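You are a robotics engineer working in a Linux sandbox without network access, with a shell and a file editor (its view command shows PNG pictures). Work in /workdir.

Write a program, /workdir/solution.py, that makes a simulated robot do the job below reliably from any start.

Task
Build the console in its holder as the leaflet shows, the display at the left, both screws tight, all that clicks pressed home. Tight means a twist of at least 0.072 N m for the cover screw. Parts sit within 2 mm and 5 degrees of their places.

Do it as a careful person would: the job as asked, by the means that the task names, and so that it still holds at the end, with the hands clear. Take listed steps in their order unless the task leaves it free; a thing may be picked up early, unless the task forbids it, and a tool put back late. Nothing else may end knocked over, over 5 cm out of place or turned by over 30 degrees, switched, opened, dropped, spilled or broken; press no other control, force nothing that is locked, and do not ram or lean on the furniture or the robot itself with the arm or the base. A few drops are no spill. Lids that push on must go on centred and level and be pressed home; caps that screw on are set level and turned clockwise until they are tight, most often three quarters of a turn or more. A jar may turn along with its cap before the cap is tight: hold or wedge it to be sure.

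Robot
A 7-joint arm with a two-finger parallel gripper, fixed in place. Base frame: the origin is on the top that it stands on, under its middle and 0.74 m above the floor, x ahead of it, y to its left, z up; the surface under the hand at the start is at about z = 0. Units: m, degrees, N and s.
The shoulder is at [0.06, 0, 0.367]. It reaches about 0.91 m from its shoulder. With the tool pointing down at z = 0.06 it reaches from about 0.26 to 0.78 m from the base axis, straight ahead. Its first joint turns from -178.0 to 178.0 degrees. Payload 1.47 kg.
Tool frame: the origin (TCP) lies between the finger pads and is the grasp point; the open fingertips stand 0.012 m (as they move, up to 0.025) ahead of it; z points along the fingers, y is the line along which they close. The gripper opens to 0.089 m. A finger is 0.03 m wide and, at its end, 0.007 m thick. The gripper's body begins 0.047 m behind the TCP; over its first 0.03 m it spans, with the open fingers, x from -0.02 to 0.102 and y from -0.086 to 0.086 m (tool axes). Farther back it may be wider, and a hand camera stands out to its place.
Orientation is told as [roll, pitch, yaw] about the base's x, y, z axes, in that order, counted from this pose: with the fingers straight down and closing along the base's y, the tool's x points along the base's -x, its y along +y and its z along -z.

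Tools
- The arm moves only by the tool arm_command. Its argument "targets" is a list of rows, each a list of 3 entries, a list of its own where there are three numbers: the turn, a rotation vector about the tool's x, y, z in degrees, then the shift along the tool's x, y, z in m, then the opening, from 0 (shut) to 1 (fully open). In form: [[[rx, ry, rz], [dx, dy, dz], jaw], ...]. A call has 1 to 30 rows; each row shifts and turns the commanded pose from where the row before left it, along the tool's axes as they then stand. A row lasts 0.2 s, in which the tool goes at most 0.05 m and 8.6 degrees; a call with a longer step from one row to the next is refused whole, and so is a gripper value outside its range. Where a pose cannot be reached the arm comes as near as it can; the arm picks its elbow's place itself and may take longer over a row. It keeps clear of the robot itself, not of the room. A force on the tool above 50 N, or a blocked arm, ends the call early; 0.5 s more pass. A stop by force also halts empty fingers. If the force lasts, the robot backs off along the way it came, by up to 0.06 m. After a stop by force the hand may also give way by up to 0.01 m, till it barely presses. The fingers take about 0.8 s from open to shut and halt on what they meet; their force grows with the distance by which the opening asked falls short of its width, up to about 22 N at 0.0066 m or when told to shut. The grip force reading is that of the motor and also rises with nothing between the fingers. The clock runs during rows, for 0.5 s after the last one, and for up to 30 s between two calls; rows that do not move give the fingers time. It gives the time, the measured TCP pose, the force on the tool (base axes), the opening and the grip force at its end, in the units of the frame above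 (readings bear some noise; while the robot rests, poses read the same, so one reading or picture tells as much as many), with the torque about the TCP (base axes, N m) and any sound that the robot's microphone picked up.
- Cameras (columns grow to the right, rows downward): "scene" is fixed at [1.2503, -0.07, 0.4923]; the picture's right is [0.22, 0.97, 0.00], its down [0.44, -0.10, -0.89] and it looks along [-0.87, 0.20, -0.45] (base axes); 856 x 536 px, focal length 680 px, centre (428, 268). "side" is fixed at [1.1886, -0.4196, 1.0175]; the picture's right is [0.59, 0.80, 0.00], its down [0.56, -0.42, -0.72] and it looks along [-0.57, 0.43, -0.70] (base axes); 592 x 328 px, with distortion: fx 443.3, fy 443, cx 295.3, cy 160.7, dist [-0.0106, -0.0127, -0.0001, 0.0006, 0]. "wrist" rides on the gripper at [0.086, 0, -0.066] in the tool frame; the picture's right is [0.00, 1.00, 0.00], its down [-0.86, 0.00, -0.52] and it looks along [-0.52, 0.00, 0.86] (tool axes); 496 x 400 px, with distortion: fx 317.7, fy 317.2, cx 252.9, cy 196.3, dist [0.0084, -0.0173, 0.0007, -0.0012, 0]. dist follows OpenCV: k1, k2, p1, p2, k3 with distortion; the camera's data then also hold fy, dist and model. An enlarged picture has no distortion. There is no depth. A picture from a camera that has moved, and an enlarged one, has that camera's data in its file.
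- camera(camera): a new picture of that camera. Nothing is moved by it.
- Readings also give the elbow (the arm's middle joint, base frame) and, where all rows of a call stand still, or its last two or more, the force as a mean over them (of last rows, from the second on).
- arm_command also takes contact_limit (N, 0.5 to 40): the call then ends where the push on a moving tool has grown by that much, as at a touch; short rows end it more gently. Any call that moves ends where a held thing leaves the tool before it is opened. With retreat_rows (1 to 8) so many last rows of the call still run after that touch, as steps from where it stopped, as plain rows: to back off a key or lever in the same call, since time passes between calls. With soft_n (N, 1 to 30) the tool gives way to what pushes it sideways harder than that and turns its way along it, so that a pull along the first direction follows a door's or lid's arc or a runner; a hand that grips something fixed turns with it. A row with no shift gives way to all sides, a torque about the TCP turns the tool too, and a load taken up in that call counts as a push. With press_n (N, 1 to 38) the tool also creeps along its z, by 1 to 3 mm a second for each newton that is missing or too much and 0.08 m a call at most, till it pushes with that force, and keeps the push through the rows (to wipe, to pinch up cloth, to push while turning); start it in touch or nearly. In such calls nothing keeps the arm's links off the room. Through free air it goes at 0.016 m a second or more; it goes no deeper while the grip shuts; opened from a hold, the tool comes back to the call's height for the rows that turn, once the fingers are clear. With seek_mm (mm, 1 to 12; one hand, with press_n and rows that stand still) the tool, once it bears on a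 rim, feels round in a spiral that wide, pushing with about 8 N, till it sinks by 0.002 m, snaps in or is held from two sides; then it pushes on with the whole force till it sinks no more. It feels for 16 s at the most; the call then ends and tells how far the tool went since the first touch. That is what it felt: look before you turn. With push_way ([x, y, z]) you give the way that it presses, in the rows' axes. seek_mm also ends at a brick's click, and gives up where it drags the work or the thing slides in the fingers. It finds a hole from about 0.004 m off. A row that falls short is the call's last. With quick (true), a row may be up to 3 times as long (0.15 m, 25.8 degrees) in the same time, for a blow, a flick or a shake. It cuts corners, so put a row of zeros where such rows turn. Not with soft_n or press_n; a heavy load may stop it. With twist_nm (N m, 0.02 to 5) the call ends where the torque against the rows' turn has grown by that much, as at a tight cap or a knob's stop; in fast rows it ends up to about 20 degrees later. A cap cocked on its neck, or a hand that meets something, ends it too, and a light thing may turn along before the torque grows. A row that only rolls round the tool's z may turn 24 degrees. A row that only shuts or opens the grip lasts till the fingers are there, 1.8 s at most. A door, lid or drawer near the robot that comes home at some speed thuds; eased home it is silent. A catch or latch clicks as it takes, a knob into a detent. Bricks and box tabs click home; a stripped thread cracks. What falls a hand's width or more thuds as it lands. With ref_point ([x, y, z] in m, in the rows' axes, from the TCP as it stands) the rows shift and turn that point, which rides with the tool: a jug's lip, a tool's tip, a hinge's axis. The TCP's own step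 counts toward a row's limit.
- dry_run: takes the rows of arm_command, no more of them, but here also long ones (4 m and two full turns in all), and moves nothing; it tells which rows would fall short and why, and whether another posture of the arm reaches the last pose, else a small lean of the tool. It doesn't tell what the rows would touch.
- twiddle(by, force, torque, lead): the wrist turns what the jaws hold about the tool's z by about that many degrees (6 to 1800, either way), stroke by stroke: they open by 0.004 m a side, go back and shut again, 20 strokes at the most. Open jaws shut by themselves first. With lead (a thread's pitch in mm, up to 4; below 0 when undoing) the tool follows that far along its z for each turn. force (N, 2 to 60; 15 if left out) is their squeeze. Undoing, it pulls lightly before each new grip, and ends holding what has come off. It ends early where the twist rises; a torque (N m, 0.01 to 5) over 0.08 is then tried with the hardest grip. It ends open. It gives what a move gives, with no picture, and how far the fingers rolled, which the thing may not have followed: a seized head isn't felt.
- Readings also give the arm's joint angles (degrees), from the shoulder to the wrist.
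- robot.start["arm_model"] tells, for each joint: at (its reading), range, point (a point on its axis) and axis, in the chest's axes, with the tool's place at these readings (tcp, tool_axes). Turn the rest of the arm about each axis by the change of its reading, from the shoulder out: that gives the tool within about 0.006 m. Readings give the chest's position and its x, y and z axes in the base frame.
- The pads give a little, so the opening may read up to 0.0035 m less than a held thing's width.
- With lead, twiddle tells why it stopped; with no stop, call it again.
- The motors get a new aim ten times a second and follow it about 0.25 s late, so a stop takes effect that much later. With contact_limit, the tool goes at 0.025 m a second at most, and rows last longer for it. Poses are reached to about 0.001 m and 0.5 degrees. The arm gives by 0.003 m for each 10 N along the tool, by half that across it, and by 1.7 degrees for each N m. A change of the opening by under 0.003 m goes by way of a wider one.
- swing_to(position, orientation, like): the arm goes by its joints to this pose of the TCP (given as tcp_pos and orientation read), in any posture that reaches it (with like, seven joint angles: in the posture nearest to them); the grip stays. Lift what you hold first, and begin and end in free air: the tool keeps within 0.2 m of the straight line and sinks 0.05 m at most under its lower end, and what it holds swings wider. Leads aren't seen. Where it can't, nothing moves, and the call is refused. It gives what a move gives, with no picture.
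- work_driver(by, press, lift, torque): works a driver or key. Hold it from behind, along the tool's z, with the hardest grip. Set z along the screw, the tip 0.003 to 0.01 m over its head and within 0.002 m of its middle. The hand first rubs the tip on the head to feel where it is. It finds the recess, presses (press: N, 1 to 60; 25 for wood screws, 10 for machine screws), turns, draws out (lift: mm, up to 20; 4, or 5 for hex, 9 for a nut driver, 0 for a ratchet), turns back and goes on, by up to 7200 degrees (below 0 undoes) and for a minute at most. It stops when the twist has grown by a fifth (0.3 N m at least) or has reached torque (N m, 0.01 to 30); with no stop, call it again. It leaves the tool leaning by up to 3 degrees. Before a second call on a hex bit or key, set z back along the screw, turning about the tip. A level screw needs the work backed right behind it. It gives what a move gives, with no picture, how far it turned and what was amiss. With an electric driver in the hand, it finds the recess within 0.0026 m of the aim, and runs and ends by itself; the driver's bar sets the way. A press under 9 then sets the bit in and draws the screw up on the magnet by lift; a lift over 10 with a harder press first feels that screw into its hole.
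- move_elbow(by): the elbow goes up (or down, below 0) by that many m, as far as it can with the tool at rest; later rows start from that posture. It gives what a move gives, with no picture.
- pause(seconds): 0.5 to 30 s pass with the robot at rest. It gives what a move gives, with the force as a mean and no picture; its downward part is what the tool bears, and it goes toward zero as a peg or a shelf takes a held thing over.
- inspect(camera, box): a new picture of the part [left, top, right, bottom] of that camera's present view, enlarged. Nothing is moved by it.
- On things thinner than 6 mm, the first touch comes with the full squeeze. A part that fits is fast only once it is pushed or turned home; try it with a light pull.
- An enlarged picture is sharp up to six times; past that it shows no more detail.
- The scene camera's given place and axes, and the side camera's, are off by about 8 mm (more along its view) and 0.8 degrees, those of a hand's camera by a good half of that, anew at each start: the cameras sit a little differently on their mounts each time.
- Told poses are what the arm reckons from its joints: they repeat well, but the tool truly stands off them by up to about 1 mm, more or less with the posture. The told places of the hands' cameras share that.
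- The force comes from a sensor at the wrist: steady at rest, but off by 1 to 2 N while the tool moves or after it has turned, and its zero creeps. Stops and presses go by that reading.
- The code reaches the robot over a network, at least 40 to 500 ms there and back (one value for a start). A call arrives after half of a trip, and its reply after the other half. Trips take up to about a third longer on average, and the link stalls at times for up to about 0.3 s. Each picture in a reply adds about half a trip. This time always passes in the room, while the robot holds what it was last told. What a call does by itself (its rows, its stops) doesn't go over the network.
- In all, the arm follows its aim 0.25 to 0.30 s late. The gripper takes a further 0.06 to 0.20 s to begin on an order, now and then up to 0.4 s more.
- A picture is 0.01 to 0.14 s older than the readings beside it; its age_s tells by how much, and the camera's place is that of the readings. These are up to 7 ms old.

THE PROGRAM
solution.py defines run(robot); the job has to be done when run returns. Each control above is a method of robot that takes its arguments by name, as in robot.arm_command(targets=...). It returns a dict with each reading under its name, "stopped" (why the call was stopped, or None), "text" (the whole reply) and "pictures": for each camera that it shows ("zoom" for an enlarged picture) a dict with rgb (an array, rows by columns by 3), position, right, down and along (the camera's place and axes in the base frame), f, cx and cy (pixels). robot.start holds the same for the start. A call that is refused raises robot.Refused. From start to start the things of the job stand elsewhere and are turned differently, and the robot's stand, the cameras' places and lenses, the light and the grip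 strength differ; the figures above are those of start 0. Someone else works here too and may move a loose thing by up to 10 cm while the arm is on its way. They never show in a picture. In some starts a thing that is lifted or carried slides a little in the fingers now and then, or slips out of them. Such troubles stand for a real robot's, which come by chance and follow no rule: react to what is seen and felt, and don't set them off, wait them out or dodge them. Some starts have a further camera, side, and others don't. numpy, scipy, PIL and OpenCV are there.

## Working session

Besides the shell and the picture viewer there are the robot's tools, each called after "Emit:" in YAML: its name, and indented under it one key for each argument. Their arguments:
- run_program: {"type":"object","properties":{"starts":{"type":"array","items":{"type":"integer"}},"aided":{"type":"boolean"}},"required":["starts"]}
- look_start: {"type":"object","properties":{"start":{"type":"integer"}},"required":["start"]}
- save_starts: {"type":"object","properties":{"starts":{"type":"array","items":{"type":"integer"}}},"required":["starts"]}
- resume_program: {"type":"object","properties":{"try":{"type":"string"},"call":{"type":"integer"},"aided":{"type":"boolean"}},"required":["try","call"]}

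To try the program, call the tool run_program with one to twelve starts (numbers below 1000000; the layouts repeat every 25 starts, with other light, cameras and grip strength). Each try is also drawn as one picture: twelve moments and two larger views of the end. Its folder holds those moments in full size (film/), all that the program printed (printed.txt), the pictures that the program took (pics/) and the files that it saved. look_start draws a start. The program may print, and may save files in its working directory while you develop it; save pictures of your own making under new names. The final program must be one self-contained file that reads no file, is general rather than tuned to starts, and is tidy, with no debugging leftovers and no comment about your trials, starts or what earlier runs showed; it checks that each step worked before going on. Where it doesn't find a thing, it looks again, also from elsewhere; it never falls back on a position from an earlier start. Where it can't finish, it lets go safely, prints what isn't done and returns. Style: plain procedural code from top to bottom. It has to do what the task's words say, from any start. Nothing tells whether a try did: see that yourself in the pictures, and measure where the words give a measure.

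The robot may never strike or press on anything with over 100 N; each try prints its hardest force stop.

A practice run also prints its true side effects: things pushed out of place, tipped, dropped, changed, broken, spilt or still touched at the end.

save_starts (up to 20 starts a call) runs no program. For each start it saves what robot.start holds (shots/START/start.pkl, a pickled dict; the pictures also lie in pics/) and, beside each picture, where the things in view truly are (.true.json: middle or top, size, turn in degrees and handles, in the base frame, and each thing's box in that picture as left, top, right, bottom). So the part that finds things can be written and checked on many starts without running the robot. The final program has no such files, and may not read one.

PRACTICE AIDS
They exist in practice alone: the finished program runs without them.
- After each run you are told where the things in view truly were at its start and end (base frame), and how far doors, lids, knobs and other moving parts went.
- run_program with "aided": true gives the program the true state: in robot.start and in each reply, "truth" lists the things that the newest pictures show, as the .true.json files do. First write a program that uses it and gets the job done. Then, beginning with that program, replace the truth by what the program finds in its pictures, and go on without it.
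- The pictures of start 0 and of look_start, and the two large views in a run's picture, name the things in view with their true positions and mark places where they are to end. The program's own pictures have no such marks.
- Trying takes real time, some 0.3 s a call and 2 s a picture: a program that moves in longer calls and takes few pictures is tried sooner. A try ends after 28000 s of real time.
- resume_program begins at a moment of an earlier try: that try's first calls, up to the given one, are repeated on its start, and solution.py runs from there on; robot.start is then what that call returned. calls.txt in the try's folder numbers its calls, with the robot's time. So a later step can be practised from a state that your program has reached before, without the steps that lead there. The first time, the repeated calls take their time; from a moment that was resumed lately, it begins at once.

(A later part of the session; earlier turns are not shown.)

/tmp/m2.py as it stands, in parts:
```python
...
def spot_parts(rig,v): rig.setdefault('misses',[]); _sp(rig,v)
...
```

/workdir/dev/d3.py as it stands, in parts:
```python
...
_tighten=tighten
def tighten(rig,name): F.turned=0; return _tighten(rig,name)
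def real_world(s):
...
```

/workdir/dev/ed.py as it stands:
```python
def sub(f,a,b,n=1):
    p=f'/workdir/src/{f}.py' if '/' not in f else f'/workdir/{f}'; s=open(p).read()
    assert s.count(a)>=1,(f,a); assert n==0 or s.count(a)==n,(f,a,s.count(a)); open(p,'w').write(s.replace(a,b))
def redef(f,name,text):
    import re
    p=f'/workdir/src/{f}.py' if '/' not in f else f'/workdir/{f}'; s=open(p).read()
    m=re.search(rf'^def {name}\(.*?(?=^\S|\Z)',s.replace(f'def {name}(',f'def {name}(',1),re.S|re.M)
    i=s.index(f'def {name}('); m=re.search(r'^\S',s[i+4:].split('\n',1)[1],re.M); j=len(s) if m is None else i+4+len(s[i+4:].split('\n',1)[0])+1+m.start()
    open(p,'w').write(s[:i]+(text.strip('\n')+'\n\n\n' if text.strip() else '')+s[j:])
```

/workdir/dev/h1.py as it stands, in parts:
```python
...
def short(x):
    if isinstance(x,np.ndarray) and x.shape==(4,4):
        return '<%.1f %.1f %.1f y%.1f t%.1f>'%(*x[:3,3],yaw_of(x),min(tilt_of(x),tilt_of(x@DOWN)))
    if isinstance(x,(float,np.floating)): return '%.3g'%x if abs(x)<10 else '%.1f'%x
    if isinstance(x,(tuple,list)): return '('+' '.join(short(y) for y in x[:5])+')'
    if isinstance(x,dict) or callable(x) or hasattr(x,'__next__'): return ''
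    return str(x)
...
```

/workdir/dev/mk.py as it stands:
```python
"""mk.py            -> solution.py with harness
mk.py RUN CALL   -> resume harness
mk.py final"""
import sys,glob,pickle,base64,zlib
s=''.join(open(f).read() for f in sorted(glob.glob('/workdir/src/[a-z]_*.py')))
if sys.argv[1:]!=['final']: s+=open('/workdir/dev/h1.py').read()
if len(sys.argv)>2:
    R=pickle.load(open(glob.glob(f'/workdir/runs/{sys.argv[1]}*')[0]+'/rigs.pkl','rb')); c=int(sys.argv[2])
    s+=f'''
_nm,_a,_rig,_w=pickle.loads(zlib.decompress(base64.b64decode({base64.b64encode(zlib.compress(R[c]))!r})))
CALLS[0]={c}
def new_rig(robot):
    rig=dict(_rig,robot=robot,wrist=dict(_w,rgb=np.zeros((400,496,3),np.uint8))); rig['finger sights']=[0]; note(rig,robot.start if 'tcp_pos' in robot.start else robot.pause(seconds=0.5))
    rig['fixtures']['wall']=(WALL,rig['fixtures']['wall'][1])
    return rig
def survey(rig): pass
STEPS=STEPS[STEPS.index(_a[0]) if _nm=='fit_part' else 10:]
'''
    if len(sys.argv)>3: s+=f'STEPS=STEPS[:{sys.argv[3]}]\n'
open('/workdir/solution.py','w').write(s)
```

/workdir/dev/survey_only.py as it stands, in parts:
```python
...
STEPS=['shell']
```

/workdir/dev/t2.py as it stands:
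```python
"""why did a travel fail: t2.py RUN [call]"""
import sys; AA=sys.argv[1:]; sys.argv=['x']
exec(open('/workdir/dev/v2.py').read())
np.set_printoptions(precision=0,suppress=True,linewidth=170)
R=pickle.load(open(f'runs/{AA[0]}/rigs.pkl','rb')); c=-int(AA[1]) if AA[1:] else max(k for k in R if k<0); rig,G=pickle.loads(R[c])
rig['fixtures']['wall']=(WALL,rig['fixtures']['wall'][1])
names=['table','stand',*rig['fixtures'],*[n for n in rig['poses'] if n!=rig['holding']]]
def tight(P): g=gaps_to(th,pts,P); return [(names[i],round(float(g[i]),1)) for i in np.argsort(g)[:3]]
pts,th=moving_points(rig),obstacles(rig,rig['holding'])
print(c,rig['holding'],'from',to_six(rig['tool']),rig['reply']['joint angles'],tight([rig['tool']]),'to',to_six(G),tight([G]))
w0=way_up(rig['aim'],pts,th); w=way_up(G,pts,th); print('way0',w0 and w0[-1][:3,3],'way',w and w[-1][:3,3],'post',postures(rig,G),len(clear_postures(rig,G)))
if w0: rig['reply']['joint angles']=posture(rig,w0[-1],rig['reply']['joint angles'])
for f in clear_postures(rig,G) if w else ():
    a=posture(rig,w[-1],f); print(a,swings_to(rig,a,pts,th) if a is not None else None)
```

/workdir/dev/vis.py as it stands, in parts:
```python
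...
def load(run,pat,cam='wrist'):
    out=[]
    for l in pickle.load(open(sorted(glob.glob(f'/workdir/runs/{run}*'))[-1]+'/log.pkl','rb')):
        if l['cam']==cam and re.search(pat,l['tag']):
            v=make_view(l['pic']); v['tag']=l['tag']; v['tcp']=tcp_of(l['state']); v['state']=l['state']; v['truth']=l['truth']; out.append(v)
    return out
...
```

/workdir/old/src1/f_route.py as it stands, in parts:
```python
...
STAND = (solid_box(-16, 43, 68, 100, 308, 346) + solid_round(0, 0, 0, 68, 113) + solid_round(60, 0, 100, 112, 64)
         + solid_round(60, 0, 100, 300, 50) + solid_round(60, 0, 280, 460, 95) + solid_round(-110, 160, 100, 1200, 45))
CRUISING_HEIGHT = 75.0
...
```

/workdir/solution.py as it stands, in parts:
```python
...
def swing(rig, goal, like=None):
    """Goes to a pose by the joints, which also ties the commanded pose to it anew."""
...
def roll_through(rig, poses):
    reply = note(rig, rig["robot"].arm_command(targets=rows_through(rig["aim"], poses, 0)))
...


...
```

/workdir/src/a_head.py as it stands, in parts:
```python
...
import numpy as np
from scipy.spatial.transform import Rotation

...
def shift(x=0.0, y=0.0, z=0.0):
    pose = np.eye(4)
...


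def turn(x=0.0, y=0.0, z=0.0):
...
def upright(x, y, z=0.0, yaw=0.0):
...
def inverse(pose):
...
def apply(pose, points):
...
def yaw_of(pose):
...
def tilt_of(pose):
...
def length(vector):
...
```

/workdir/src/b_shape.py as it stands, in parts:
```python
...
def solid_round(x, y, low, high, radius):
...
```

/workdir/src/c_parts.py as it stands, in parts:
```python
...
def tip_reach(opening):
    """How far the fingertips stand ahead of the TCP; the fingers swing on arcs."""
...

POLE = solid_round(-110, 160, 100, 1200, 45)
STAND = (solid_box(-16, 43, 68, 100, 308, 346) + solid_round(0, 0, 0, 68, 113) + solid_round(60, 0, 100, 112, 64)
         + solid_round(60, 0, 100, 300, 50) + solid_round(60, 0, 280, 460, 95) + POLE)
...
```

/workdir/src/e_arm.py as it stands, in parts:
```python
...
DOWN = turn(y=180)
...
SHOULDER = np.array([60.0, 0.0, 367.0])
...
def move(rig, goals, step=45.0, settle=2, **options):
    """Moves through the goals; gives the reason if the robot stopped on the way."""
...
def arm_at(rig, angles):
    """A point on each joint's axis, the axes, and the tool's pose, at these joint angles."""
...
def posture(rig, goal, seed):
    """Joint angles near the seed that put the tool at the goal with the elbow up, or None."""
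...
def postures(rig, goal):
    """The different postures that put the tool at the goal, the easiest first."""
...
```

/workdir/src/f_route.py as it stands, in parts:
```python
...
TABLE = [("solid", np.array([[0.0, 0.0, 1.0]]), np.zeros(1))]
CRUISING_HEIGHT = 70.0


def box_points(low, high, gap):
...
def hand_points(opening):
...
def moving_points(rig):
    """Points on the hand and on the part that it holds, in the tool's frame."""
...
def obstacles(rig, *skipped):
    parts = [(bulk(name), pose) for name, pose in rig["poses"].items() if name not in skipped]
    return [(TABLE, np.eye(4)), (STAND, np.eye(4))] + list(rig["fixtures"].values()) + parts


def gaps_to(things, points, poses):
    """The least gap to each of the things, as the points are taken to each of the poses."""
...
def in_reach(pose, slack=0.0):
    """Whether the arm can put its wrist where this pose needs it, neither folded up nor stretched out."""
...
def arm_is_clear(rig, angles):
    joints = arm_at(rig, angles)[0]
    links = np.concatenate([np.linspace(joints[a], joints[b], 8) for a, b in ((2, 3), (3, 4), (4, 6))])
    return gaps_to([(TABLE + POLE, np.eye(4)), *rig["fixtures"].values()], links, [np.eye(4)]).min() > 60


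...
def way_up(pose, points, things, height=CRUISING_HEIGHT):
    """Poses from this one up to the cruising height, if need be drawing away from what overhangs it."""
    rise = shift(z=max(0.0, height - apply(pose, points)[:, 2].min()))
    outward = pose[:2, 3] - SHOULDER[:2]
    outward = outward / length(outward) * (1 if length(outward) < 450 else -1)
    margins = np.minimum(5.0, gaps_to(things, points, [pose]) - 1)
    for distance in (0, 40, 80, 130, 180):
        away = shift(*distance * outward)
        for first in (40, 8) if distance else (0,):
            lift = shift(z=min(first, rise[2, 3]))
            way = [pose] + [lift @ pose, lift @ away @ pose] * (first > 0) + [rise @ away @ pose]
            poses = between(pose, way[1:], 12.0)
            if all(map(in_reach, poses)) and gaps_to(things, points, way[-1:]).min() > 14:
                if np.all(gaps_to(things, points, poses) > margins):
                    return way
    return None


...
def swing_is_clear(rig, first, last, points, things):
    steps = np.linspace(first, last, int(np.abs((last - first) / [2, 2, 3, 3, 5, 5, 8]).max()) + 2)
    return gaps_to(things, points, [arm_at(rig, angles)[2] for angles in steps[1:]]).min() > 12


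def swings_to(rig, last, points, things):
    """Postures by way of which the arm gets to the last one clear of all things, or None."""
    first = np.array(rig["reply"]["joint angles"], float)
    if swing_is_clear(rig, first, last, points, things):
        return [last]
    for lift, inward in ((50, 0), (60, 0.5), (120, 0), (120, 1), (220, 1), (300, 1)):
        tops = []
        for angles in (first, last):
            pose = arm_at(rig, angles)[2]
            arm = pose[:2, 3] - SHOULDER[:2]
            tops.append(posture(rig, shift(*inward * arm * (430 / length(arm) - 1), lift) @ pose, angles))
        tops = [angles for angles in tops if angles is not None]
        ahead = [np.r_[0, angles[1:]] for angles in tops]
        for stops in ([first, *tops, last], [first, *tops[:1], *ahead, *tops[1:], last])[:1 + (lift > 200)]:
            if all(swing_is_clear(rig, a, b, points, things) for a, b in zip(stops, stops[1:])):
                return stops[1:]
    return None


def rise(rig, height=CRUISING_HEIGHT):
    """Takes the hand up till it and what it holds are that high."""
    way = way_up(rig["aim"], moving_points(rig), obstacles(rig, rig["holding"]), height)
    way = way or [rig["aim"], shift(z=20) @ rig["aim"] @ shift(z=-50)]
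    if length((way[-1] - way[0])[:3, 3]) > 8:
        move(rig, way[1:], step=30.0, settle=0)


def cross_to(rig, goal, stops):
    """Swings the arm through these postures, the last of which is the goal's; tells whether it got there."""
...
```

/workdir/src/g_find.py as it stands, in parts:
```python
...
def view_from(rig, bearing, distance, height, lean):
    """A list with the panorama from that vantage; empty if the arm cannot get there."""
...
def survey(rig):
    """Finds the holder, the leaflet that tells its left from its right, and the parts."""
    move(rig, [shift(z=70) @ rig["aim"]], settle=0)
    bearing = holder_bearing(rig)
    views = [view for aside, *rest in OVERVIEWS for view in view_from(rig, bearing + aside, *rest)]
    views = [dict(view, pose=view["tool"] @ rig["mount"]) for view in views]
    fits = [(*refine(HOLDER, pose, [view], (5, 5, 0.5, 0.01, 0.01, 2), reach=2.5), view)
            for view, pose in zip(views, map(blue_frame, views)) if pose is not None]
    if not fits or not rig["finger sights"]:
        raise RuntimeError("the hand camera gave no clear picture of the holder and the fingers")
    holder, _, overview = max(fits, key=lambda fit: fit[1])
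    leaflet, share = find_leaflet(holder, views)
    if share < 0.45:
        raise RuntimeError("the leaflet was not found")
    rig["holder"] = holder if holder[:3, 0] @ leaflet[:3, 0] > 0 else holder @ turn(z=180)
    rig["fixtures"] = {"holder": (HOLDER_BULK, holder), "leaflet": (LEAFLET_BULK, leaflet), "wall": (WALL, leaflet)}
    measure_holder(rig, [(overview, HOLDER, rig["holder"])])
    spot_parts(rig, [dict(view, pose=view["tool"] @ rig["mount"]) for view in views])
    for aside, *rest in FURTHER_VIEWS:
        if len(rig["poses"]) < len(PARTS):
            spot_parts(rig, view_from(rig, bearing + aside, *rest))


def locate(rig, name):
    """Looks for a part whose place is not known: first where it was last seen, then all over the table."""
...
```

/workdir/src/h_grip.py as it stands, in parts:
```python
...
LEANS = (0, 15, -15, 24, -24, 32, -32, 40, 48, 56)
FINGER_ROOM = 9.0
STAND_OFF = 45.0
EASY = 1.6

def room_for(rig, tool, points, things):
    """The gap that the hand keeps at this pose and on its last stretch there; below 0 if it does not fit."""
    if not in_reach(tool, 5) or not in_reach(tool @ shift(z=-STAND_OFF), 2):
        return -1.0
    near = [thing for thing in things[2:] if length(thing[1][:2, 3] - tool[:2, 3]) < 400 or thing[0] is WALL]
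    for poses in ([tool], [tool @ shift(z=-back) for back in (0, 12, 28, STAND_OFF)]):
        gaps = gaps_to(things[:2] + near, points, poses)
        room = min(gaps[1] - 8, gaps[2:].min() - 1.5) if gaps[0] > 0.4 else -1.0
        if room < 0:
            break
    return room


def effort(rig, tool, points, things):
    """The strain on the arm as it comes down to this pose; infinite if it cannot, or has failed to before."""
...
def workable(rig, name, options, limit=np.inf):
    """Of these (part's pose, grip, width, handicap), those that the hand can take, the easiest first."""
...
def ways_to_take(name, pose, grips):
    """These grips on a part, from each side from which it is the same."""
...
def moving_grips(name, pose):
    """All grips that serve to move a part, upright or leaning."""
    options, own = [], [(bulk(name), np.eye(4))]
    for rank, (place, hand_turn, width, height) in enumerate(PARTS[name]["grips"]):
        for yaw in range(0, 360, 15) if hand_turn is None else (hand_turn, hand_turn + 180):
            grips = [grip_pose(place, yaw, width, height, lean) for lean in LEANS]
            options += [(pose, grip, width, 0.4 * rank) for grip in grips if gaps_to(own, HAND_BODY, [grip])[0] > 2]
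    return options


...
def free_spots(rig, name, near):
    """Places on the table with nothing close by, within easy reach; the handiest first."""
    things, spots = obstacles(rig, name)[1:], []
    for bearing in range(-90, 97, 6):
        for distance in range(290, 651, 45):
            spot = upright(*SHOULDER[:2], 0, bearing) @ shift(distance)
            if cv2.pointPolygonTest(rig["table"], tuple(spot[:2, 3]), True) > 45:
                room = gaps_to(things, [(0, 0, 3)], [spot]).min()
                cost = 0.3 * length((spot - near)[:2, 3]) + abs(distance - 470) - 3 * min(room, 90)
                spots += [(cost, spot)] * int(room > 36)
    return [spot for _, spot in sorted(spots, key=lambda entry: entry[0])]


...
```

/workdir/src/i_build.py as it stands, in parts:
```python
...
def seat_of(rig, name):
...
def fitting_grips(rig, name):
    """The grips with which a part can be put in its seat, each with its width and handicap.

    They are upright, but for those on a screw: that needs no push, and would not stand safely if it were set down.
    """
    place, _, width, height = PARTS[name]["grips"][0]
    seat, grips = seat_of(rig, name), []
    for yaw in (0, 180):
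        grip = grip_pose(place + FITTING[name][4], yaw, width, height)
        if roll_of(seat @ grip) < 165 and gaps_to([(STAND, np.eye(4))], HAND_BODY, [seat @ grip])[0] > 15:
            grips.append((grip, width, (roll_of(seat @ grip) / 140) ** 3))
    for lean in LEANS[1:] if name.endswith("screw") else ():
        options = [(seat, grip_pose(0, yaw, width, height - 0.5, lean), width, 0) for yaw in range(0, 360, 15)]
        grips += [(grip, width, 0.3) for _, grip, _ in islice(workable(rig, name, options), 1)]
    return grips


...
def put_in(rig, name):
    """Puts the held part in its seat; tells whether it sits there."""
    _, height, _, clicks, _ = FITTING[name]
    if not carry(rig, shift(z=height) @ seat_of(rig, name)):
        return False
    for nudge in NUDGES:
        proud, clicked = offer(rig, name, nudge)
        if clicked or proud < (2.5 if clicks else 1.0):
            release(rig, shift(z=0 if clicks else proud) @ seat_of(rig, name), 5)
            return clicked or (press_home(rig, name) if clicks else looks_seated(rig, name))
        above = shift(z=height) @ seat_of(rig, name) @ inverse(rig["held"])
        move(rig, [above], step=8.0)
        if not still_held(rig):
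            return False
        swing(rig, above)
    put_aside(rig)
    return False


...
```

```bash
cd /workdir && export OMP_NUM_THREADS=1 OPENBLAS_NUM_THREADS=1; grep -H '!' runs/035*/trace.txt | cut -c1-200; grep -H 'spotted.*screw' runs/035*/trace.txt | cut -c10-100; sed -i "s/^def tight/rig.setdefault('dead ends',[])\ndef tight/" dev/t2.py; for s in 10 15 16; do python dev/t2.py fake_$s 0; done; (echo 8 13 17; echo 18 20) | xargs -P2 -L1 python dev/d3.py | sort -n
```

```text
runs/035_start42/trace.txt:  46   27.9   !travel failed -46 [-18.3, 26.8, 0.1, 127.2, -0.1, 26.1, -18.1] <510.7 -148.1 84.1 y0.0 t0.1>
start33/trace.txt:  55   41.3   spotted screw block <226.4 -176.9 -0.0 y45.0 t0.0>
start33/trace.txt:  55   41.3   spotted left screw <222.3 -78.2 0.0 y0.0 t0.0>
start33/trace.txt:  55   41.3   spotted right screw <237.9 -164.9 8.0 y45.0 t0.0>
start38/trace.txt:  55   38.3   spotted screw block <135.7 -235.1 -0.0 y0.1 t0.0>
start38/trace.txt:  55   38.3   spotted left screw <260.0 -66.4 -0.0 y0.0 t0.0>
start38/trace.txt:  55   38.3   spotted right screw <118.4 -234.6 8.0 y0.1 t0.0>
start42/trace.txt:  52   36.9   spotted screw block <35.8 -185.1 -0.0 y0.0 t0.0>
start42/trace.txt:  52   36.9   spotted left screw <205.1 -206.6 0.0 y-0.0 t0.0>
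start42/trace.txt:  52   36.9   spotted right screw <116.2 -188.8 -0.0 y0.0 t0.0>
start43/trace.txt:  54   47.8   spotted screw block <135.4 -135.7 -0.0 y0.2 t0.0>
start43/trace.txt:  54   47.8   spotted left screw <291.5 -49.0 -0.0 y0.0 t0.0>
start43/trace.txt:  54   47.8   spotted right screw <118.2 -135.6 8.0 y0.2 t0.0>
start45/trace.txt:  55   60.5   spotted screw block <135.8 -135.4 -0.0 y0.2 t0.0>
start45/trace.txt:  55   60.5   spotted left screw <118.6 -135.3 8.0 y0.2 t0.0>
start45/trace.txt:  55   60.5   spotted right screw <196.5 -110.3 -0.0 y0.0 t0.0>
0 None from [ 567. -104.  258. -175.   23.   23.] [-12.0, 24.5, 0.1, 94.0, 0.8, 76.5, 2.8] [('key board', 184.0), ('left screw', 185.2), ('green button', 187.0)] to [  82. -185.   71.  -79. -103.  -42.] [('stand', 22.8), ('right screw', 28.4), ('screw block', 31.2)]
way0 [ 567. -104.  258.] way [  82. -185.   96.] post [array([-60.,  33., -17., 136.,   6.,  69., 170.]), array([-100.,   65.,   27.,  108.,  155.,  -73.,   22.]), array([ -53.,   67.,  -32.,  108., -157.,  -72.,  -29.])] 3
None None
[-101.   61.   28.  111.  157.  -74.   21.] None
[ -53.   63.  -33.  110. -159.  -73.  -28.] None
0 driver from [  35. -433.  256. -153.  -12.  -85.] [-118.1, 22.8, 1.9, 110.5, 43.3, 89.3, -143.1] [('wall', 25.7), ('leaflet', 77.1), ('table', 230.0)] to [ 108. -444.  189.   22.  137.   -8.] [('table', 14.1), ('wall', 48.6), ('leaflet', 123.3)]
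way0 [  35. -433.  256.] way [ 108. -444.  245.] post [array([-101.,    9.,    2.,  137.,   63.,   47.,   48.])] 1
[-100.    1.    0.  137.   57.   52.   57.] None
0 driver from [356. -50. 409.  83. 160.  -0.] [-9.6, -35.3, 0.0, 134.9, -0.0, 80.4, -135.0] [('stand', 115.6), ('key board', 184.0), ('right screw', 185.2)] to [ -41. -438.  116. -155.   -8.  -86.] [('table', 19.4), ('wall', 28.3), ('leaflet', 160.9)]
way0 [356. -50. 409.] way [ -41. -438.  167.] post [array([-127.,   45.,    5.,  100.,   39.,   81., -151.])] 1
[-126.   38.    3.  102.   39.   86. -149.] None
8 644 0 ['The console is built.'] 
13 695 0 ['The console is built.'] 
17 407 3 ['Stopped because the arm found no way to carry the driver. Not done: ti'] 
18 217 3 ['Stopped because the arm found no way to carry the driver. Not done: ti'] 
20 590 3 ['Stopped because the arm found no way to carry the driver. Not done: ti'] 
```

```bash
cd /workdir && export OMP_NUM_THREADS=1 OPENBLAS_NUM_THREADS=1; python - <<'E'
exec(open('/workdir/dev/ed.py').read())
redef('f_route','swings_to','''
def swings_to(rig, last, points, things):
    """Postures by way of which the arm gets to the last one clear of all things, or None."""
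    stops = [np.array(rig["reply"]["joint angles"], float), last]
    if swing_is_clear(rig, *stops, points, things):
        return [last]
    for angles in stops[:2]:
        pose = arm_at(rig, angles)[2]
        arm = pose[:2, 3] - SHOULDER[:2]
        for lift, inward in ((50, 0), (60, 0.5), (120, 0), (120, 1), (220, 1), (300, 1)):
            stops.append(posture(rig, shift(*inward * arm * (430 / length(arm) - 1), lift) @ pose, angles))
    stops = np.array([angles * [ahead, 1, 1, 1, 1, 1, 1] for ahead in (1, 0) for angles in stops if angles is not None])
    costs = 10 + length((stops - stops[:, None]) / JOINT_STEP)
    while True:
        before, route = shortest_path(costs, indices=0, return_predecessors=True)[1], [1]
        while route[0] > 0:
            route.insert(0, before[route[0]])
        if route[0] < 0:
            return None
        blocked = [(a, b) for a, b in zip(route, route[1:]) if not swing_is_clear(rig, stops[a], stops[b], points, things)]
        if not blocked:
            return list(stops[route[1:]])
        costs[tuple(np.transpose(blocked))] = np.inf
''')
sub('f_route','(last - first) / [2, 2, 3, 3, 5, 5, 8]','(last - first) / JOINT_STEP')
sub('f_route','CRUISING_HEIGHT = 70.0\n','CRUISING_HEIGHT = 70.0\nJOINT_STEP = np.array([2, 2, 3, 3, 5, 5, 8])\n')
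sub('a_head','from scipy.spatial','from scipy.sparse.csgraph import shortest_path\nfrom scipy.spatial')
sub('h_grip','''                room = gaps_to(things, [(0, 0, 3)], [spot]).min()
                cost = 0.3 * length((spot - near)[:2, 3]) + abs(distance - 470) - 3 * min(room, 90)
''','''                room, from_wall = (gaps_to(some, [(0, 0, 3)], [spot]).min() for some in (things, [rig["fixtures"]["wall"]]))
                cost = 0.3 * length((spot - near)[:2, 3]) + abs(distance - 470) - 3 * min(room, 90) - min(from_wall, 300)
''')
E
cat > /tmp/q.py <<'E'
import sys; sys.argv=['x']
exec(open('/workdir/dev/d3.py').read())
rig=real_world(10); rig['model']=pickle.load(open('/workdir/shots/10/start.pkl','rb'))['arm_model']; rig['dead ends']=[]
for n in STEPS[:9]: rig['poses'][n]=seat_of(rig,n)
n='right screw'; G=fitting_grips(rig,n); th=obstacles(rig,n); pts=hand_points(18)
print([(round(tilt_of(g@DOWN)*np.sign(g[2,0]))) for g,_,_ in G])
names=['table','stand',*rig['fixtures'],*[m for m in rig['poses'] if m!=n]]
for p,g,w,h in ways_to_take(n,rig['poses'][n],G):
    t=p@g; gp=gaps_to(th,pts,[t])
    if gp.min()>0: print(short(t),round(g[2,0],2),names[gp.argmin()],'%.1f'%gp.min(),in_reach(t),in_reach(t@shift(z=-45)),'%.1f'%room_for(rig,t,pts,th),'%.1f'%effort(rig,t,pts,th),postures(rig,t)[:1])
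E
python /tmp/q.py
```

```text
[0, 0, 15, -15, 24, -24, 32, -32, 40, 48, 56]
<68.5 -140.7 49.0 y90.1 t32.0> 0.53 stand 4.6 True True -3.4 3.7 [array([ -65.9,   44.4,  -27.7,  136.4, -151.5,  -40. ,  -30.1])]
<68.5 -140.7 49.0 y-89.9 t32.0> -0.53 stand 4.6 True True -3.4 0.0 [array([-87.9,  13.8,   0.2, 164.7,   2. ,  33.5,   0.2])]
<68.5 -143.4 48.5 y90.1 t40.0> 0.64 stand 5.5 True True -2.5 4.0 [array([ -65.3,   52.3,  -28. ,  128.7, -152.1,  -49.1,  -28.8])]
<65.7 -145.9 47.6 y75.1 t48.0> 0.74 stand 4.8 True True -3.2 4.5 [array([-118.7,   28. ,   18.6,  150.2,   -4.7,   51.1, -168.7])]
<68.5 -146.3 47.6 y90.1 t48.0> 0.74 screw block 6.4 True True 0.5 4.7 [array([-110. ,   28.2,   18.1,  149.3,  -10.9,   52.7, -169.8])]
<71.2 -145.9 47.6 y105.1 t48.0> 0.74 stand 4.6 True True -3.4 4.6 [array([-58.2,  28.2, -18.3, 149.7,   7.6,  52. , 169.2])]
<65.0 -148.7 46.1 y75.1 t56.0> 0.83 screw block 6.1 True True 1.0 5.3 [array([-119.8,   35.5,   18.9,  142.5,   -6.3,   60.1, -167.5])]
<68.5 -149.1 46.1 y90.1 t56.0> 0.83 screw block 6.1 True True 1.6 5.4 [array([-110.5,   35.7,   18.5,  141.4,  -11.8,   61.8, -168.5])]
<71.9 -148.6 46.1 y105.1 t56.0> 0.83 screw block 6.1 True True 1.0 5.3 [array([-57.4,  35.6, -18.7, 141.9,   8.9,  61. , 167.9])]
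```

```bash
cd /workdir && export OMP_NUM_THREADS=1 OPENBLAS_NUM_THREADS=1; python - <<'E'
exec(open('/workdir/dev/ed.py').read())
sub('h_grip','STAND_OFF = 45.0\n','')
sub('f_route','CRUISING_HEIGHT = 70.0\n','CRUISING_HEIGHT = 70.0\nSTAND_OFF = 45.0\nLEAST_LIFT = 9.0\n')
sub('f_route','for first in (40, 8) if','for first in (40, LEAST_LIFT) if')
redef('f_route','rise','''
def rise(rig, height=CRUISING_HEIGHT):
    """Takes the hand up till it and what it holds are that high."""
    points, things, lifted = moving_points(rig), obstacles(rig, rig["holding"]), shift(z=LEAST_LIFT) @ rig["aim"]
    backing = [rig["aim"], lifted, lifted @ shift(z=-STAND_OFF)]
    way = way_up(rig["aim"], points, things, height) or backing + (way_up(backing[-1], points, things, height) or [])
    if length((way[-1] - way[0])[:3, 3]) > 8:
        move(rig, way[1:], step=30.0, settle=0)
''')
sub('h_grip','''    for poses in ([tool], [tool @ shift(z=-back) for back in (0, 12, 28, STAND_OFF)]):
        gaps = gaps_to(things[:2] + near, points, poses)
        room = min(gaps[1] - 8, gaps''','''    stretch = [shift(z=lift) @ tool @ shift(z=-back) for lift in (0, LEAST_LIFT) for back in (0, 12, 28, STAND_OFF)]
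    for poses in ([tool], stretch):
        gaps = gaps_to(things[:2] + near, points, poses)
        room = min(gaps[1] / 2 - 2, gaps''')
redef('h_grip','grip_pose','''
def grip_pose(place, yaw, width, height, lean=0.0, low=True):
    """The tool's pose in a part's frame. A leaning hand takes the part with the low or the high corners of its fingers."""
    inset = min(12.0, (1.2 + width / 12) / max(np.tan(np.radians(abs(lean))), 1e-6)) if low else 3.0
    side = 1 if (lean >= 0) == low else -1
    corner = upright(place, 0, height + 3, yaw) @ DOWN @ shift(-side * inset)
    return corner @ turn(y=lean) @ shift(side * 12, 0, 3 - tip_reach(width))
''')
sub('i_build','''    for lean in LEANS[1:] if name.endswith("screw") else ():
        options = [(seat, grip_pose(0, yaw, width, height - 0.5, lean), width, 0) for yaw in range(0, 360, 15)]
''','''    manners = [(height - 0.5, lean) for lean in LEANS[1:]] + [(height + 1, -17, False)]
    for manner in manners if name.endswith("screw") else ():
        options = [(shift(z=1.5) @ seat, grip_pose(0, yaw, width, *manner), width, 0) for yaw in range(0, 360, 15)]
''')
sub('i_build','proud < (2.5 if clicks else 1.0)','proud < (2.5 if clicks or name.endswith("screw") else 1.0)')
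E
sed -i 's/real_world(10)/real_world(int(os.environ["L"]))/' /tmp/q.py; L=10 python /tmp/q.py | cut -c1-150;  L=18 python /tmp/q.py | cut -c1-150 | grep -v ' -[0-9.]* [0-9.inf]* \['
```

```text
[0, 0, 15, -15, 24, -24, 32, -32, 40, 48, 56]
<68.5 -140.7 49.0 y90.1 t32.0> 0.53 stand 4.6 True True -2.4 3.7 [array([ -65.9,   44.4,  -27.7,  136.4, -151.5,  -40. ,  -30.1])]
<68.5 -140.7 49.0 y-89.9 t32.0> -0.53 stand 4.6 True True -2.4 0.0 [array([-87.9,  13.8,   0.2, 164.7,   2. ,  33.5,   0.2])]
<68.5 -143.4 48.5 y90.1 t40.0> 0.64 stand 5.5 True True -1.6 4.0 [array([ -65.3,   52.3,  -28. ,  128.7, -152.1,  -49.1,  -28.8])]
<65.7 -145.9 47.6 y75.1 t48.0> 0.74 stand 4.8 True True -1.5 4.5 [array([-118.7,   28. ,   18.6,  150.2,   -4.7,   51.1, -168.7])]
<68.5 -146.3 47.6 y90.1 t48.0> 0.74 screw block 6.4 True True -0.5 4.7 [array([-110. ,   28.2,   18.1,  149.3,  -10.9,   52.7, -169.8])]
<71.2 -145.9 47.6 y105.1 t48.0> 0.74 stand 4.6 True True -1.5 4.6 [array([-58.2,  28.2, -18.3, 149.7,   7.6,  52. , 169.2])]
<65.0 -148.7 46.1 y75.1 t56.0> 0.83 screw block 6.1 True True -0.4 5.3 [array([-119.8,   35.5,   18.9,  142.5,   -6.3,   60.1, -167.5])]
<68.5 -149.1 46.1 y90.1 t56.0> 0.83 screw block 6.1 True True 0.1 5.4 [array([-110.5,   35.7,   18.5,  141.4,  -11.8,   61.8, -168.5])]
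<71.9 -148.6 46.1 y105.1 t56.0> 0.83 screw block 6.1 True True -0.4 5.3 [array([-57.4,  35.6, -18.7, 141.9,   8.9,  61. , 167.9])]
[0, 0, 15, -15, 24, -24, 32, -32, 40, 48, 56]
<118.3 -148.9 46.1 y90.2 t56.0> 0.83 screw block 6.1 True True 0.1 1.8 [array([-102. ,   36. ,   18.8,  140.9,   -4. ,   60.7, -167.2])]
```

```bash
cd /workdir && export OMP_NUM_THREADS=1 OPENBLAS_NUM_THREADS=1; python - <<'E'
exec(open('/workdir/dev/ed.py').read())
sub('i_build','(height + 1, -17, False)','(height + 1.8, -17, False)')
E
cat > /tmp/q.py <<'E'
import sys; sys.argv=['x']
exec(open('/workdir/dev/d3.py').read())
for L in (10,15,18,14,17):
  rig=real_world(L); rig['model']=pickle.load(open('/workdir/shots/10/start.pkl','rb'))['arm_model']; rig['dead ends']=[]
  for n in STEPS[:8]: rig['poses'][n]=seat_of(rig,n)
  hard=min((rig['poses'].pop(n) for n in STEPS[8:10]),key=lambda p:p[0,3])
  for n in STEPS[8:10]:
    G=fitting_grips(rig,n); th=obstacles(rig,n); pts=hand_points(18)
    print(L,n,short(hard),[(round(tilt_of(g@DOWN)*np.sign(g[2,0]))) for g,_,_ in G])
    names=['table','stand',*rig['fixtures'],*[m for m in rig['poses'] if m!=n]]
    for p,g,w in islice(workable(rig,n,ways_to_take(n,hard,G)),2):
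        t=p@g; gp=gaps_to(th,pts,[t])
        print('   ',short(t),round(g[2,0],2),names[gp.argmin()],'%.1f'%gp.min(),'%.1f'%room_for(rig,t,pts,th),'%.1f'%effort(rig,t,pts,th))
    if L==10:
      t=hard@grip_pose(0,-90-yaw_of(hard),9,14.8,-17,False); gp=gaps_to(th,pts,[t]); print(short(t),gp[:2],names[gp.argmin()],gp.min(),[np.hypot(length(s[:2])-76,s[2]+247) for b in(0,20,45) for s in [apply(inverse(t@shift(z=-b)),SHOULDER)]],postures(rig,t))
E
python /tmp/q.py
```

```text
10 left screw <68.4 -135.8 8.0 y0.1 t0.0> [0, 15, -15, 24, -24, 32, -32, 40, 48, 56, -17]
    <68.5 -150.8 43.9 y-89.9 t17.0> -0.29 screw block 3.8 1.3 0.0
    <68.5 -149.1 46.1 y90.1 t56.0> 0.83 screw block 6.1 0.1 5.4
<68.4 -120.7 43.9 y90.0 t17.0> [ 15.4 -46.5] stand -46.465992 [np.float64(110.95473064883278), np.float64(93.9211494346592), np.float64(74.72596525534664)] []
10 right screw <68.4 -135.8 8.0 y0.1 t0.0> [0, 0, 15, -15, 24, -24, 32, -32, 40, 48, 56]
    <68.5 -149.1 46.1 y90.1 t56.0> 0.83 screw block 6.1 0.1 5.4
<68.4 -120.7 43.9 y90.0 t17.0> [ 15.4 -46.5] stand -46.465992 [np.float64(110.95473064883278), np.float64(93.9211494346592), np.float64(74.72596525534664)] []
15 left screw <117.7 -135.1 8.0 y0.1 t0.0> [0, 15, -15, 24, -24, 32, -32, 40, 48, 56, -17]
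    <117.7 -150.2 43.9 y-89.9 t17.0> -0.29 screw block 3.7 1.2 0.0
    <117.7 -148.4 46.1 y90.1 t56.0> 0.83 screw block 6.1 0.1 1.8
15 right screw <117.7 -135.1 8.0 y0.1 t0.0> [0, 0, 15, -15, 24, -24, 32, -32, 40, 48, 56, -17]
    <117.7 -150.2 43.9 y-89.9 t17.0> -0.29 screw block 3.7 1.2 0.0
    <117.7 -148.4 46.1 y90.1 t56.0> 0.83 screw block 6.1 0.1 1.8
18 left screw <118.2 -135.6 8.0 y0.2 t0.0> [0, 15, -15, 24, -24, 32, -32, 40, 48, 56, -17]
    <118.3 -150.7 43.9 y-89.8 t17.0> -0.29 screw block 3.7 1.3 0.0
    <118.3 -148.9 46.1 y90.2 t56.0> 0.83 screw block 6.1 0.1 1.8
18 right screw <118.2 -135.6 8.0 y0.2 t0.0> [0, 0, 15, -15, 24, -24, 32, -32, 40, 48, 56, -17]
    <118.3 -150.7 43.9 y-89.8 t17.0> -0.29 screw block 3.7 1.3 0.0
    <118.3 -148.9 46.1 y90.2 t56.0> 0.83 screw block 6.1 0.1 1.8
14 left screw <151.6 -85.7 8.0 y-0.1 t0.0> [0, 15, -15, 24, -24, 32, -32, 40, 48, 56, -17]
    <156.5 -85.7 49.0 y-0.1 t32.0> -0.53 screw block 6.3 0.2 0.1
    <159.2 -85.7 48.5 y179.9 t40.0> 0.64 screw block 6.4 1.2 3.5
14 right screw <151.6 -85.7 8.0 y-0.1 t0.0> [0, 15, -15, 24, -24, 32, -32, 40, 48, 56]
    <156.5 -85.7 49.0 y-0.1 t32.0> -0.53 screw block 6.3 0.2 0.1
    <159.2 -85.7 48.5 y179.9 t40.0> 0.64 screw block 6.4 1.2 3.5
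17 left screw <116.2 -188.8 -0.0 y0.0 t0.0> [0, 0, 15, -15, 24, -24, 32, -32, 40, 48, 56, -17]
    <116.6 -190.3 40.5 y-75.0 t15.0> -0.26 table 12.2 14.0 0.0
    <116.9 -190.1 40.5 y-60.0 t15.0> -0.26 table 12.2 10.1 0.0
17 right screw <116.2 -188.8 -0.0 y0.0 t0.0> [0, 0, 15, -15, 24, -24, 32, -32, 40, 48, 56]
    <116.6 -190.3 40.5 y-75.0 t15.0> -0.26 table 12.2 14.0 0.0
    <116.9 -190.1 40.5 y-60.0 t15.0> -0.26 table 12.2 10.1 0.0
```

```bash
cd /workdir && export OMP_NUM_THREADS=1 OPENBLAS_NUM_THREADS=1; python - <<'E'
exec(open('/workdir/dev/ed.py').read())
sub('g_find','''            spot_parts(rig, view_from(rig, bearing + aside, *rest))
''','''            spot_parts(rig, view_from(rig, bearing + aside, *rest))
    screws = {name: pose for name, pose in sorted(rig["poses"].items()) if name.endswith("screw")}
    rig["poses"].update(zip(screws, sorted(screws.values(), key=lambda pose: length(pose[:2, 3] - SHOULDER[:2]))))
''')
E
time (echo 0 2 3 4 5 6 7 8 9 10 11 12 13 14 15 16 17 18 20 21 23| xargs -P2 -n11 python dev/d3.py | sort -n)
```

```text
0 638 0 ['The console is built.'] 
2 607 0 ['The console is built.'] 
3 620 0 ['The console is built.'] 
4 648 0 ['The console is built.'] 
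5 641 0 ['The console is built.'] 
6 615 0 ['The console is built.'] 
7 672 0 ['STOP fit_part/put_in/travel', 'The console is built.'] 
8 620 0 ['The console is built.'] 
9 623 0 ['STOP relocate/set_down/travel', 'The console is built.'] 
10 441 3 ['Stopped because the arm found no way to carry the driver. Not done: ti'] 
11 652 0 ['The console is built.'] 
12 613 0 ['The console is built.'] 
13 686 0 ['The console is built.'] 
14 639 0 ['The console is built.'] 
15 648 0 ['The console is built.'] 
16 666 0 ['STOP fit_part/put_in/travel', 'The console is built.'] 
17 392 3 ['Stopped because the arm found no way to carry the driver. Not done: ti'] 
18 658 0 ['The console is built.'] 
20 639 0 ['The console is built.'] 
21 636 0 ['The console is built.'] 
23 664 0 ['The console is built.'] 
real	3m44.733s
user	7m14.165s
sys	0m0.702s
```

```bash
cd /workdir && export OMP_NUM_THREADS=1 OPENBLAS_NUM_THREADS=1; for s in 10 17; do echo == $s; n=$(grep -n '!' runs/fake_$s/trace.txt | head -1 | cut -d: -f1); sed -n "$((n-2)),$((n))p" runs/fake_$s/trace.txt | cut -c1-190; python dev/t2.py fake_$s 0; done; cat > /tmp/q.py <<'E'
import sys; sys.argv=['x']
exec(open('/workdir/dev/d3.py').read())
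rig={'model':pickle.load(open('/workdir/shots/10/start.pkl','rb'))['arm_model']}
for r in (235,245,255,265,275,290,310):
    print(r,end=' ')
    for roll in (135,110,90,45,0):
        t=upright(60+r,0,226,roll+180)@DOWN; s=apply(inverse(t),SHOULDER); p=postures(rig,t); print('%.0f'%np.hypot(length(s[:2])-76,s[2]+247),p[0][[1,3,5,6]].round() if p else None,end=' ')
    print()
E
python /tmp/q.py
```

```text
== 10
   0    0.0   tighten  right screw
   0    0.0     travel  <305.8 -100.2 228.8 y112.8 t0.0> -> False
   0    0.0     !travel failed 0 [-11.5, 16.5, 0.0, 119.3, 0.0, 44.2, -135.0] <553.8 -100.5 195.0 y123.5 t0.0>
0 driver from [ 554. -100.  195.   85.  159.   -0.] [-11.5, 16.5, 0.0, 119.3, 0.0, 44.2, -135.0] [('shell', -11.9), ('cover', -8.1), ('display board', -5.9)] to [ 306. -100.  229.  100.  150.   -0.] [('right screw', 5.1), ('cover', 8.9), ('shell', 16.9)]
way0 [ 554. -100.  249.] way [ 306. -100.  249.] post [array([ -22.,  -34.,   -0.,  165.,   -0.,   50., -135.])] 0
== 17
   0    0.0   tighten  right screw
   0    0.0     travel  <255.6 -149.5 228.7 y97.6 t0.0> -> False
   0    0.0     !travel failed 0 [-18.7, 10.6, 0.0, 127.4, 0.0, 42.0, -135.0] <503.6 -149.7 195.9 y116.4 t0.0>
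0 driver from [ 504. -150.  196.   95.  153.   -0.] [-18.7, 10.6, 0.0, 127.4, 0.0, 42.0, -135.0] [('shell', -12.9), ('cover', -7.2), ('display board', -6.9)] to [ 256. -150.  229. -119. -135.    0.] [('right screw', 5.1), ('cover', 8.9), ('shell', 16.9)]
way0 None way [ 256. -150.  249.] post [array([ -37.,  -40.,   -0.,  168.,    0.,   52., -135.])] 0
235 191 [ -43.  170.   53. -135.] 191 [ -43.  170.   53. -110.] 191 [-43. 170.  53. -90.] 191 [-43. 170.  53. -45.] 191 [-43. 170.  53.   0.] 
245 199 [ -40.  168.   51. -135.] 199 [ -40.  168.   51. -110.] 199 [-40. 168.  51. -90.] 199 [-40. 168.  51. -45.] 199 [-40. 168.  51.   0.] 
255 208 [ -37.  167.   50. -135.] 208 [ -37.  167.   50. -110.] 208 [-37. 167.  50. -90.] 208 [-37. 167.  50. -45.] 208 [-37. 167.  50.   0.] 
265 217 [ -34.  165.   49. -135.] 217 [ -34.  165.   49. -110.] 217 [-34. 165.  49. -90.] 217 [-34. 165.  49. -45.] 217 [-34. 165.  49.   0.] 
275 225 [ -31.  163.   48. -135.] 225 [ -31.  163.   48. -110.] 225 [-31. 163.  48. -90.] 225 [-31. 163.  48. -45.] 225 [-31. 163.  48.   0.] 
290 239 [ -27.  161.   47. -135.] 239 [ -27.  161.   47. -110.] 239 [-27. 161.  47. -90.] 239 [-27. 161.  47. -45.] 239 [-27. 161.  47.   0.] 
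310 257 [ -23.  157.   46. -135.] 257 [ -23.  157.   46. -110.] 257 [-23. 157.  46. -90.] 257 [-23. 157.  46. -45.] 257 [-23. 157.  46.   0.] 
```

```bash
cd /workdir && python - <<'E'
import cv2,numpy as np,glob
fs=[f for s in (17,10,0,21) for f in glob.glob(f'shots/{s}/pics/000_s*.png')]; print(fs)
ims=[cv2.resize(cv2.imread(f),(700,420)) for f in fs[:4]]
cv2.imwrite('view/m1.jpg',np.vstack([np.hstack(ims[:2]),np.hstack(ims[2:4])]))
E
```

```text
['shots/17/pics/000_scene.png', 'shots/17/pics/000_side.png', 'shots/10/pics/000_scene.png', 'shots/10/pics/000_side.png', 'shots/0/pics/000_scene.png', 'shots/0/pics/000_side.png', 'shots/21/pics/000_scene.png', 'shots/21/pics/000_side.png']
```

View /workdir/view/m1.jpg

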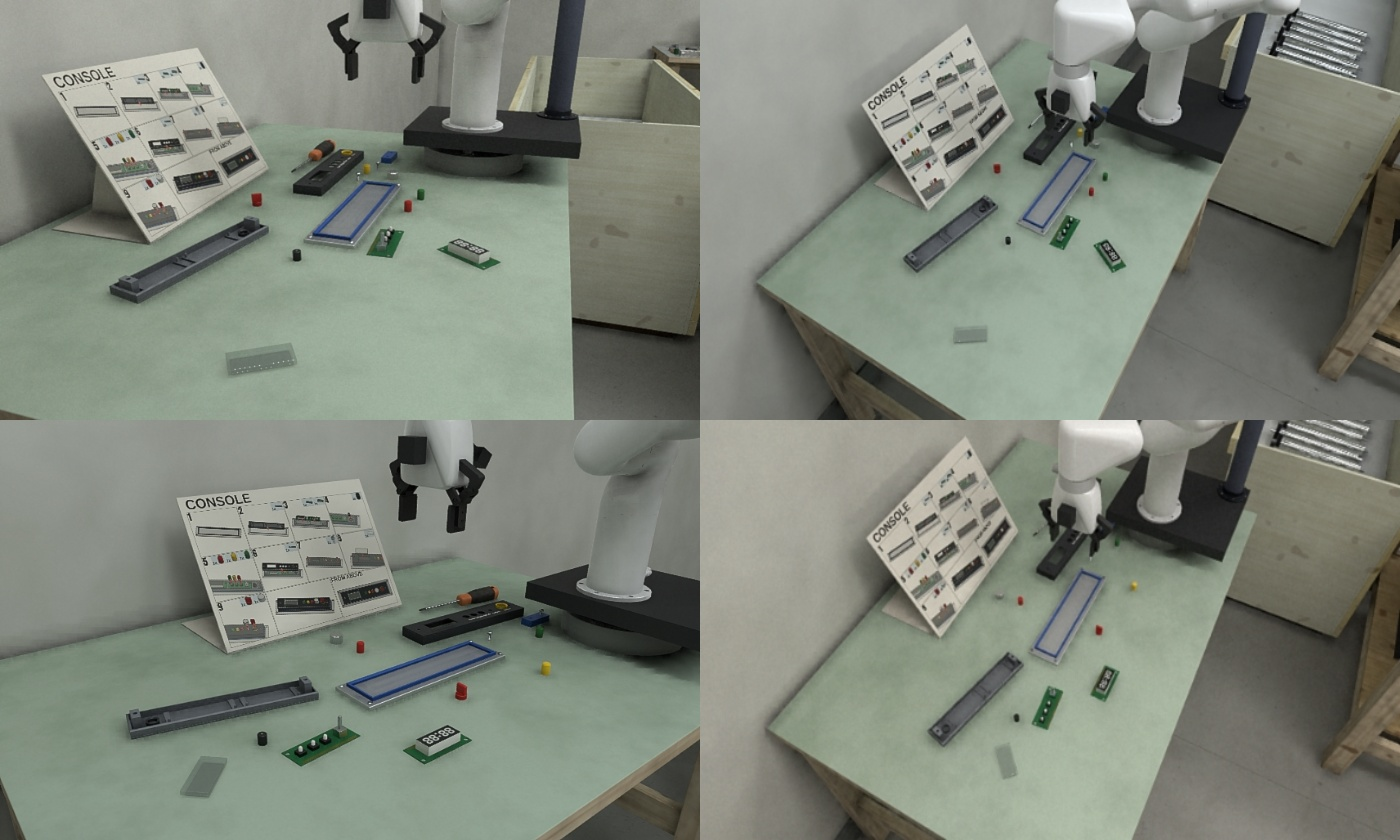

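```bash
cd /workdir && python dev/mk.py final && cat >> solution.py <<'E'
def run(robot):
    np.set_printoptions(precision=0,suppress=True)
    rig=new_rig(robot)
    def at(r,b,z,roll): return upright(*SHOULDER[:2],z,b)@upright(r,0,0,roll+180)@DOWN
    def show(t,s): print(t,s and s[:200],np.array(rig['reply']['joint angles']),1000*np.array(rig['reply']['elbow']),rig['reply']['force'])
    show('a',swing(rig,at(400,-37,226,135),postures(rig,at(400,-37,226,135))[0]))
    for r in (330,300,280,260,245):
        show(r,move(rig,[at(r,-37,226,135)],step=10))
    roll_through(rig,[rig['aim']@turn(z=a) for a in range(18,271,18)]); show('rolled',rig['reply']['stopped'])
    roll_through(rig,[rig['aim']@turn(z=-a) for a in range(18,271,18)]); show('back',rig['reply']['stopped'])
    try: show('same',swing(rig,at(245,-37,226,135)))
    except robot.Refused as e: print('refused',e)
    try: show('like0',swing(rig,at(245,-37,226,135),postures(rig,at(245,-37,226,135))[0]))
    except robot.Refused as e: print('refused',e)
    for c in('scene','side'):
        try: robot.camera(camera=c)
        except robot.Refused: pass
E
```

```text
(no output)
```

Emit:
run_program:
  starts: [17]
  aided: true

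```text
start 17: the program ran to its end; ended at 24 s after 12 calls; force stops 0; side effects: none; picture: runs/036_start17/film.png
truly, at the start (base frame, m): console shell middle [0.641, -0.315, 0.013], turned 168.0 degrees; display board middle [0.502, 0.06, 0.008], turned -123.0 degrees; key board middle [0.494, -0.069, 0.017], turned 4.0 degrees; console cover middle [0.183, -0.273, 0.013], turned 180.0 degrees; green button middle [0.277, -0.06, 0.011], turned 99.0 degrees; yellow button middle [0.151, -0.204, 0.011], turned 11.0 degrees; red button middle [0.347, -0.068, 0.011], turned 90.0 degrees; cover screw middle [0.116, -0.189, 0.009], turned 92.0 degrees; cover screw middle [0.205, -0.207, 0.009], turned 180.0 degrees; beeper middle [0.595, -0.177, 0.008], turned 69.0 degrees; display window middle [0.844, -0.113, 0.005], turned 124.0 degrees; speed knob middle [0.17, -0.142, 0.008], turned -87.0 degrees; safety tag middle [0.402, -0.338, 0.012], turned 122.0 degrees
truly, at the end (base frame, m): console shell middle [0.641, -0.315, 0.013], turned 168.0 degrees; display board middle [0.502, 0.06, 0.008], turned -123.0 degrees; key board middle [0.494, -0.069, 0.017], turned 4.0 degrees; console cover middle [0.183, -0.273, 0.013], turned 180.0 degrees; green button middle [0.277, -0.06, 0.011], turned 99.0 degrees; yellow button middle [0.151, -0.204, 0.011], turned 11.0 degrees; red button middle [0.347, -0.068, 0.011], turned 90.0 degrees; cover screw middle [0.116, -0.189, 0.009], turned 92.0 degrees; cover screw middle [0.205, -0.207, 0.009], turned 180.0 degrees; beeper middle [0.595, -0.177, 0.008], turned 69.0 degrees; display window middle [0.844, -0.113, 0.005], turned 124.0 degrees; speed knob middle [0.17, -0.142, 0.008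], turned -87.0 degrees; safety tag middle [0.402, -0.338, 0.012], turned 122.0 degrees; cross screwdriver middle [0.107, -0.347, 0.015], turned -4.0 degrees; console leaflet middle [0.407, -0.509, 0.133], turned 180.0 degrees
a None [ -40.   -4.    3.  140.    0.   45. -135.] [ 84. -16. 663.] [-0.1, 0.3, -0.4]
330 None [ -36.  -18.   -2.  154.   -1.   45. -134.] [ 25.  23. 662.] [-0.2, 0.2, -0.4]
300 None [ -35.  -25.   -2.  159.   -1.   46. -134.] [ -3.  43. 655.] [-0.2, 0.2, -0.3]
280 None [ -35.  -30.   -2.  162.   -1.   48. -134.] [-23.  57. 647.] [0.1, 0.3, -0.3]
260 None [ -35.  -35.   -2.  166.   -1.   50. -134.] [-45.  72. 636.] [0.0, 0.3, -0.3]
245 None [ -35.  -40.   -2.  168.   -2.   52. -134.] [-61.  84. 626.] [-0.1, 0.2, -0.5]
rolled None [-87. -60.  52. 165.  47.  69.  98.] [ 89. 239. 542.] [-0.4, 0.2, -0.1]
back None [ -36.  -40.   -2.  168.   -1.   51. -134.] [-61.  85. 625.] [-0.2, 0.4, -0.6]
same None [ -34.  -40.   -3.  168.   -3.   51. -133.] [-64.  81. 625.] [-0.3, 0.3, -0.6]
like0 None [ -34.  -40.   -3.  168.   -3.   51. -133.] [-64.  81. 625.] [0.0, 0.3, -0.8]
```

```bash
cd /workdir && export OMP_NUM_THREADS=1 OPENBLAS_NUM_THREADS=1; python - <<'E'
exec(open('/workdir/dev/ed.py').read())
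sub('f_route','(TABLE + POLE, np.eye(4))','(TABLE, np.eye(4))')
sub('c_parts','POLE = solid_round(-110, 160, 100, 1200, 45)\n','')
sub('c_parts','+ POLE)','+ solid_round(-110, 160, 100, 1200, 45))')
E
grep -n POLE src/*; echo 10 17| xargs -P2 -n1 python dev/d3.py | sort -n; python dev/mk.py
```

```text
10 698 0 ['The console is built.'] 
17 667 0 ['The console is built.'] 
```

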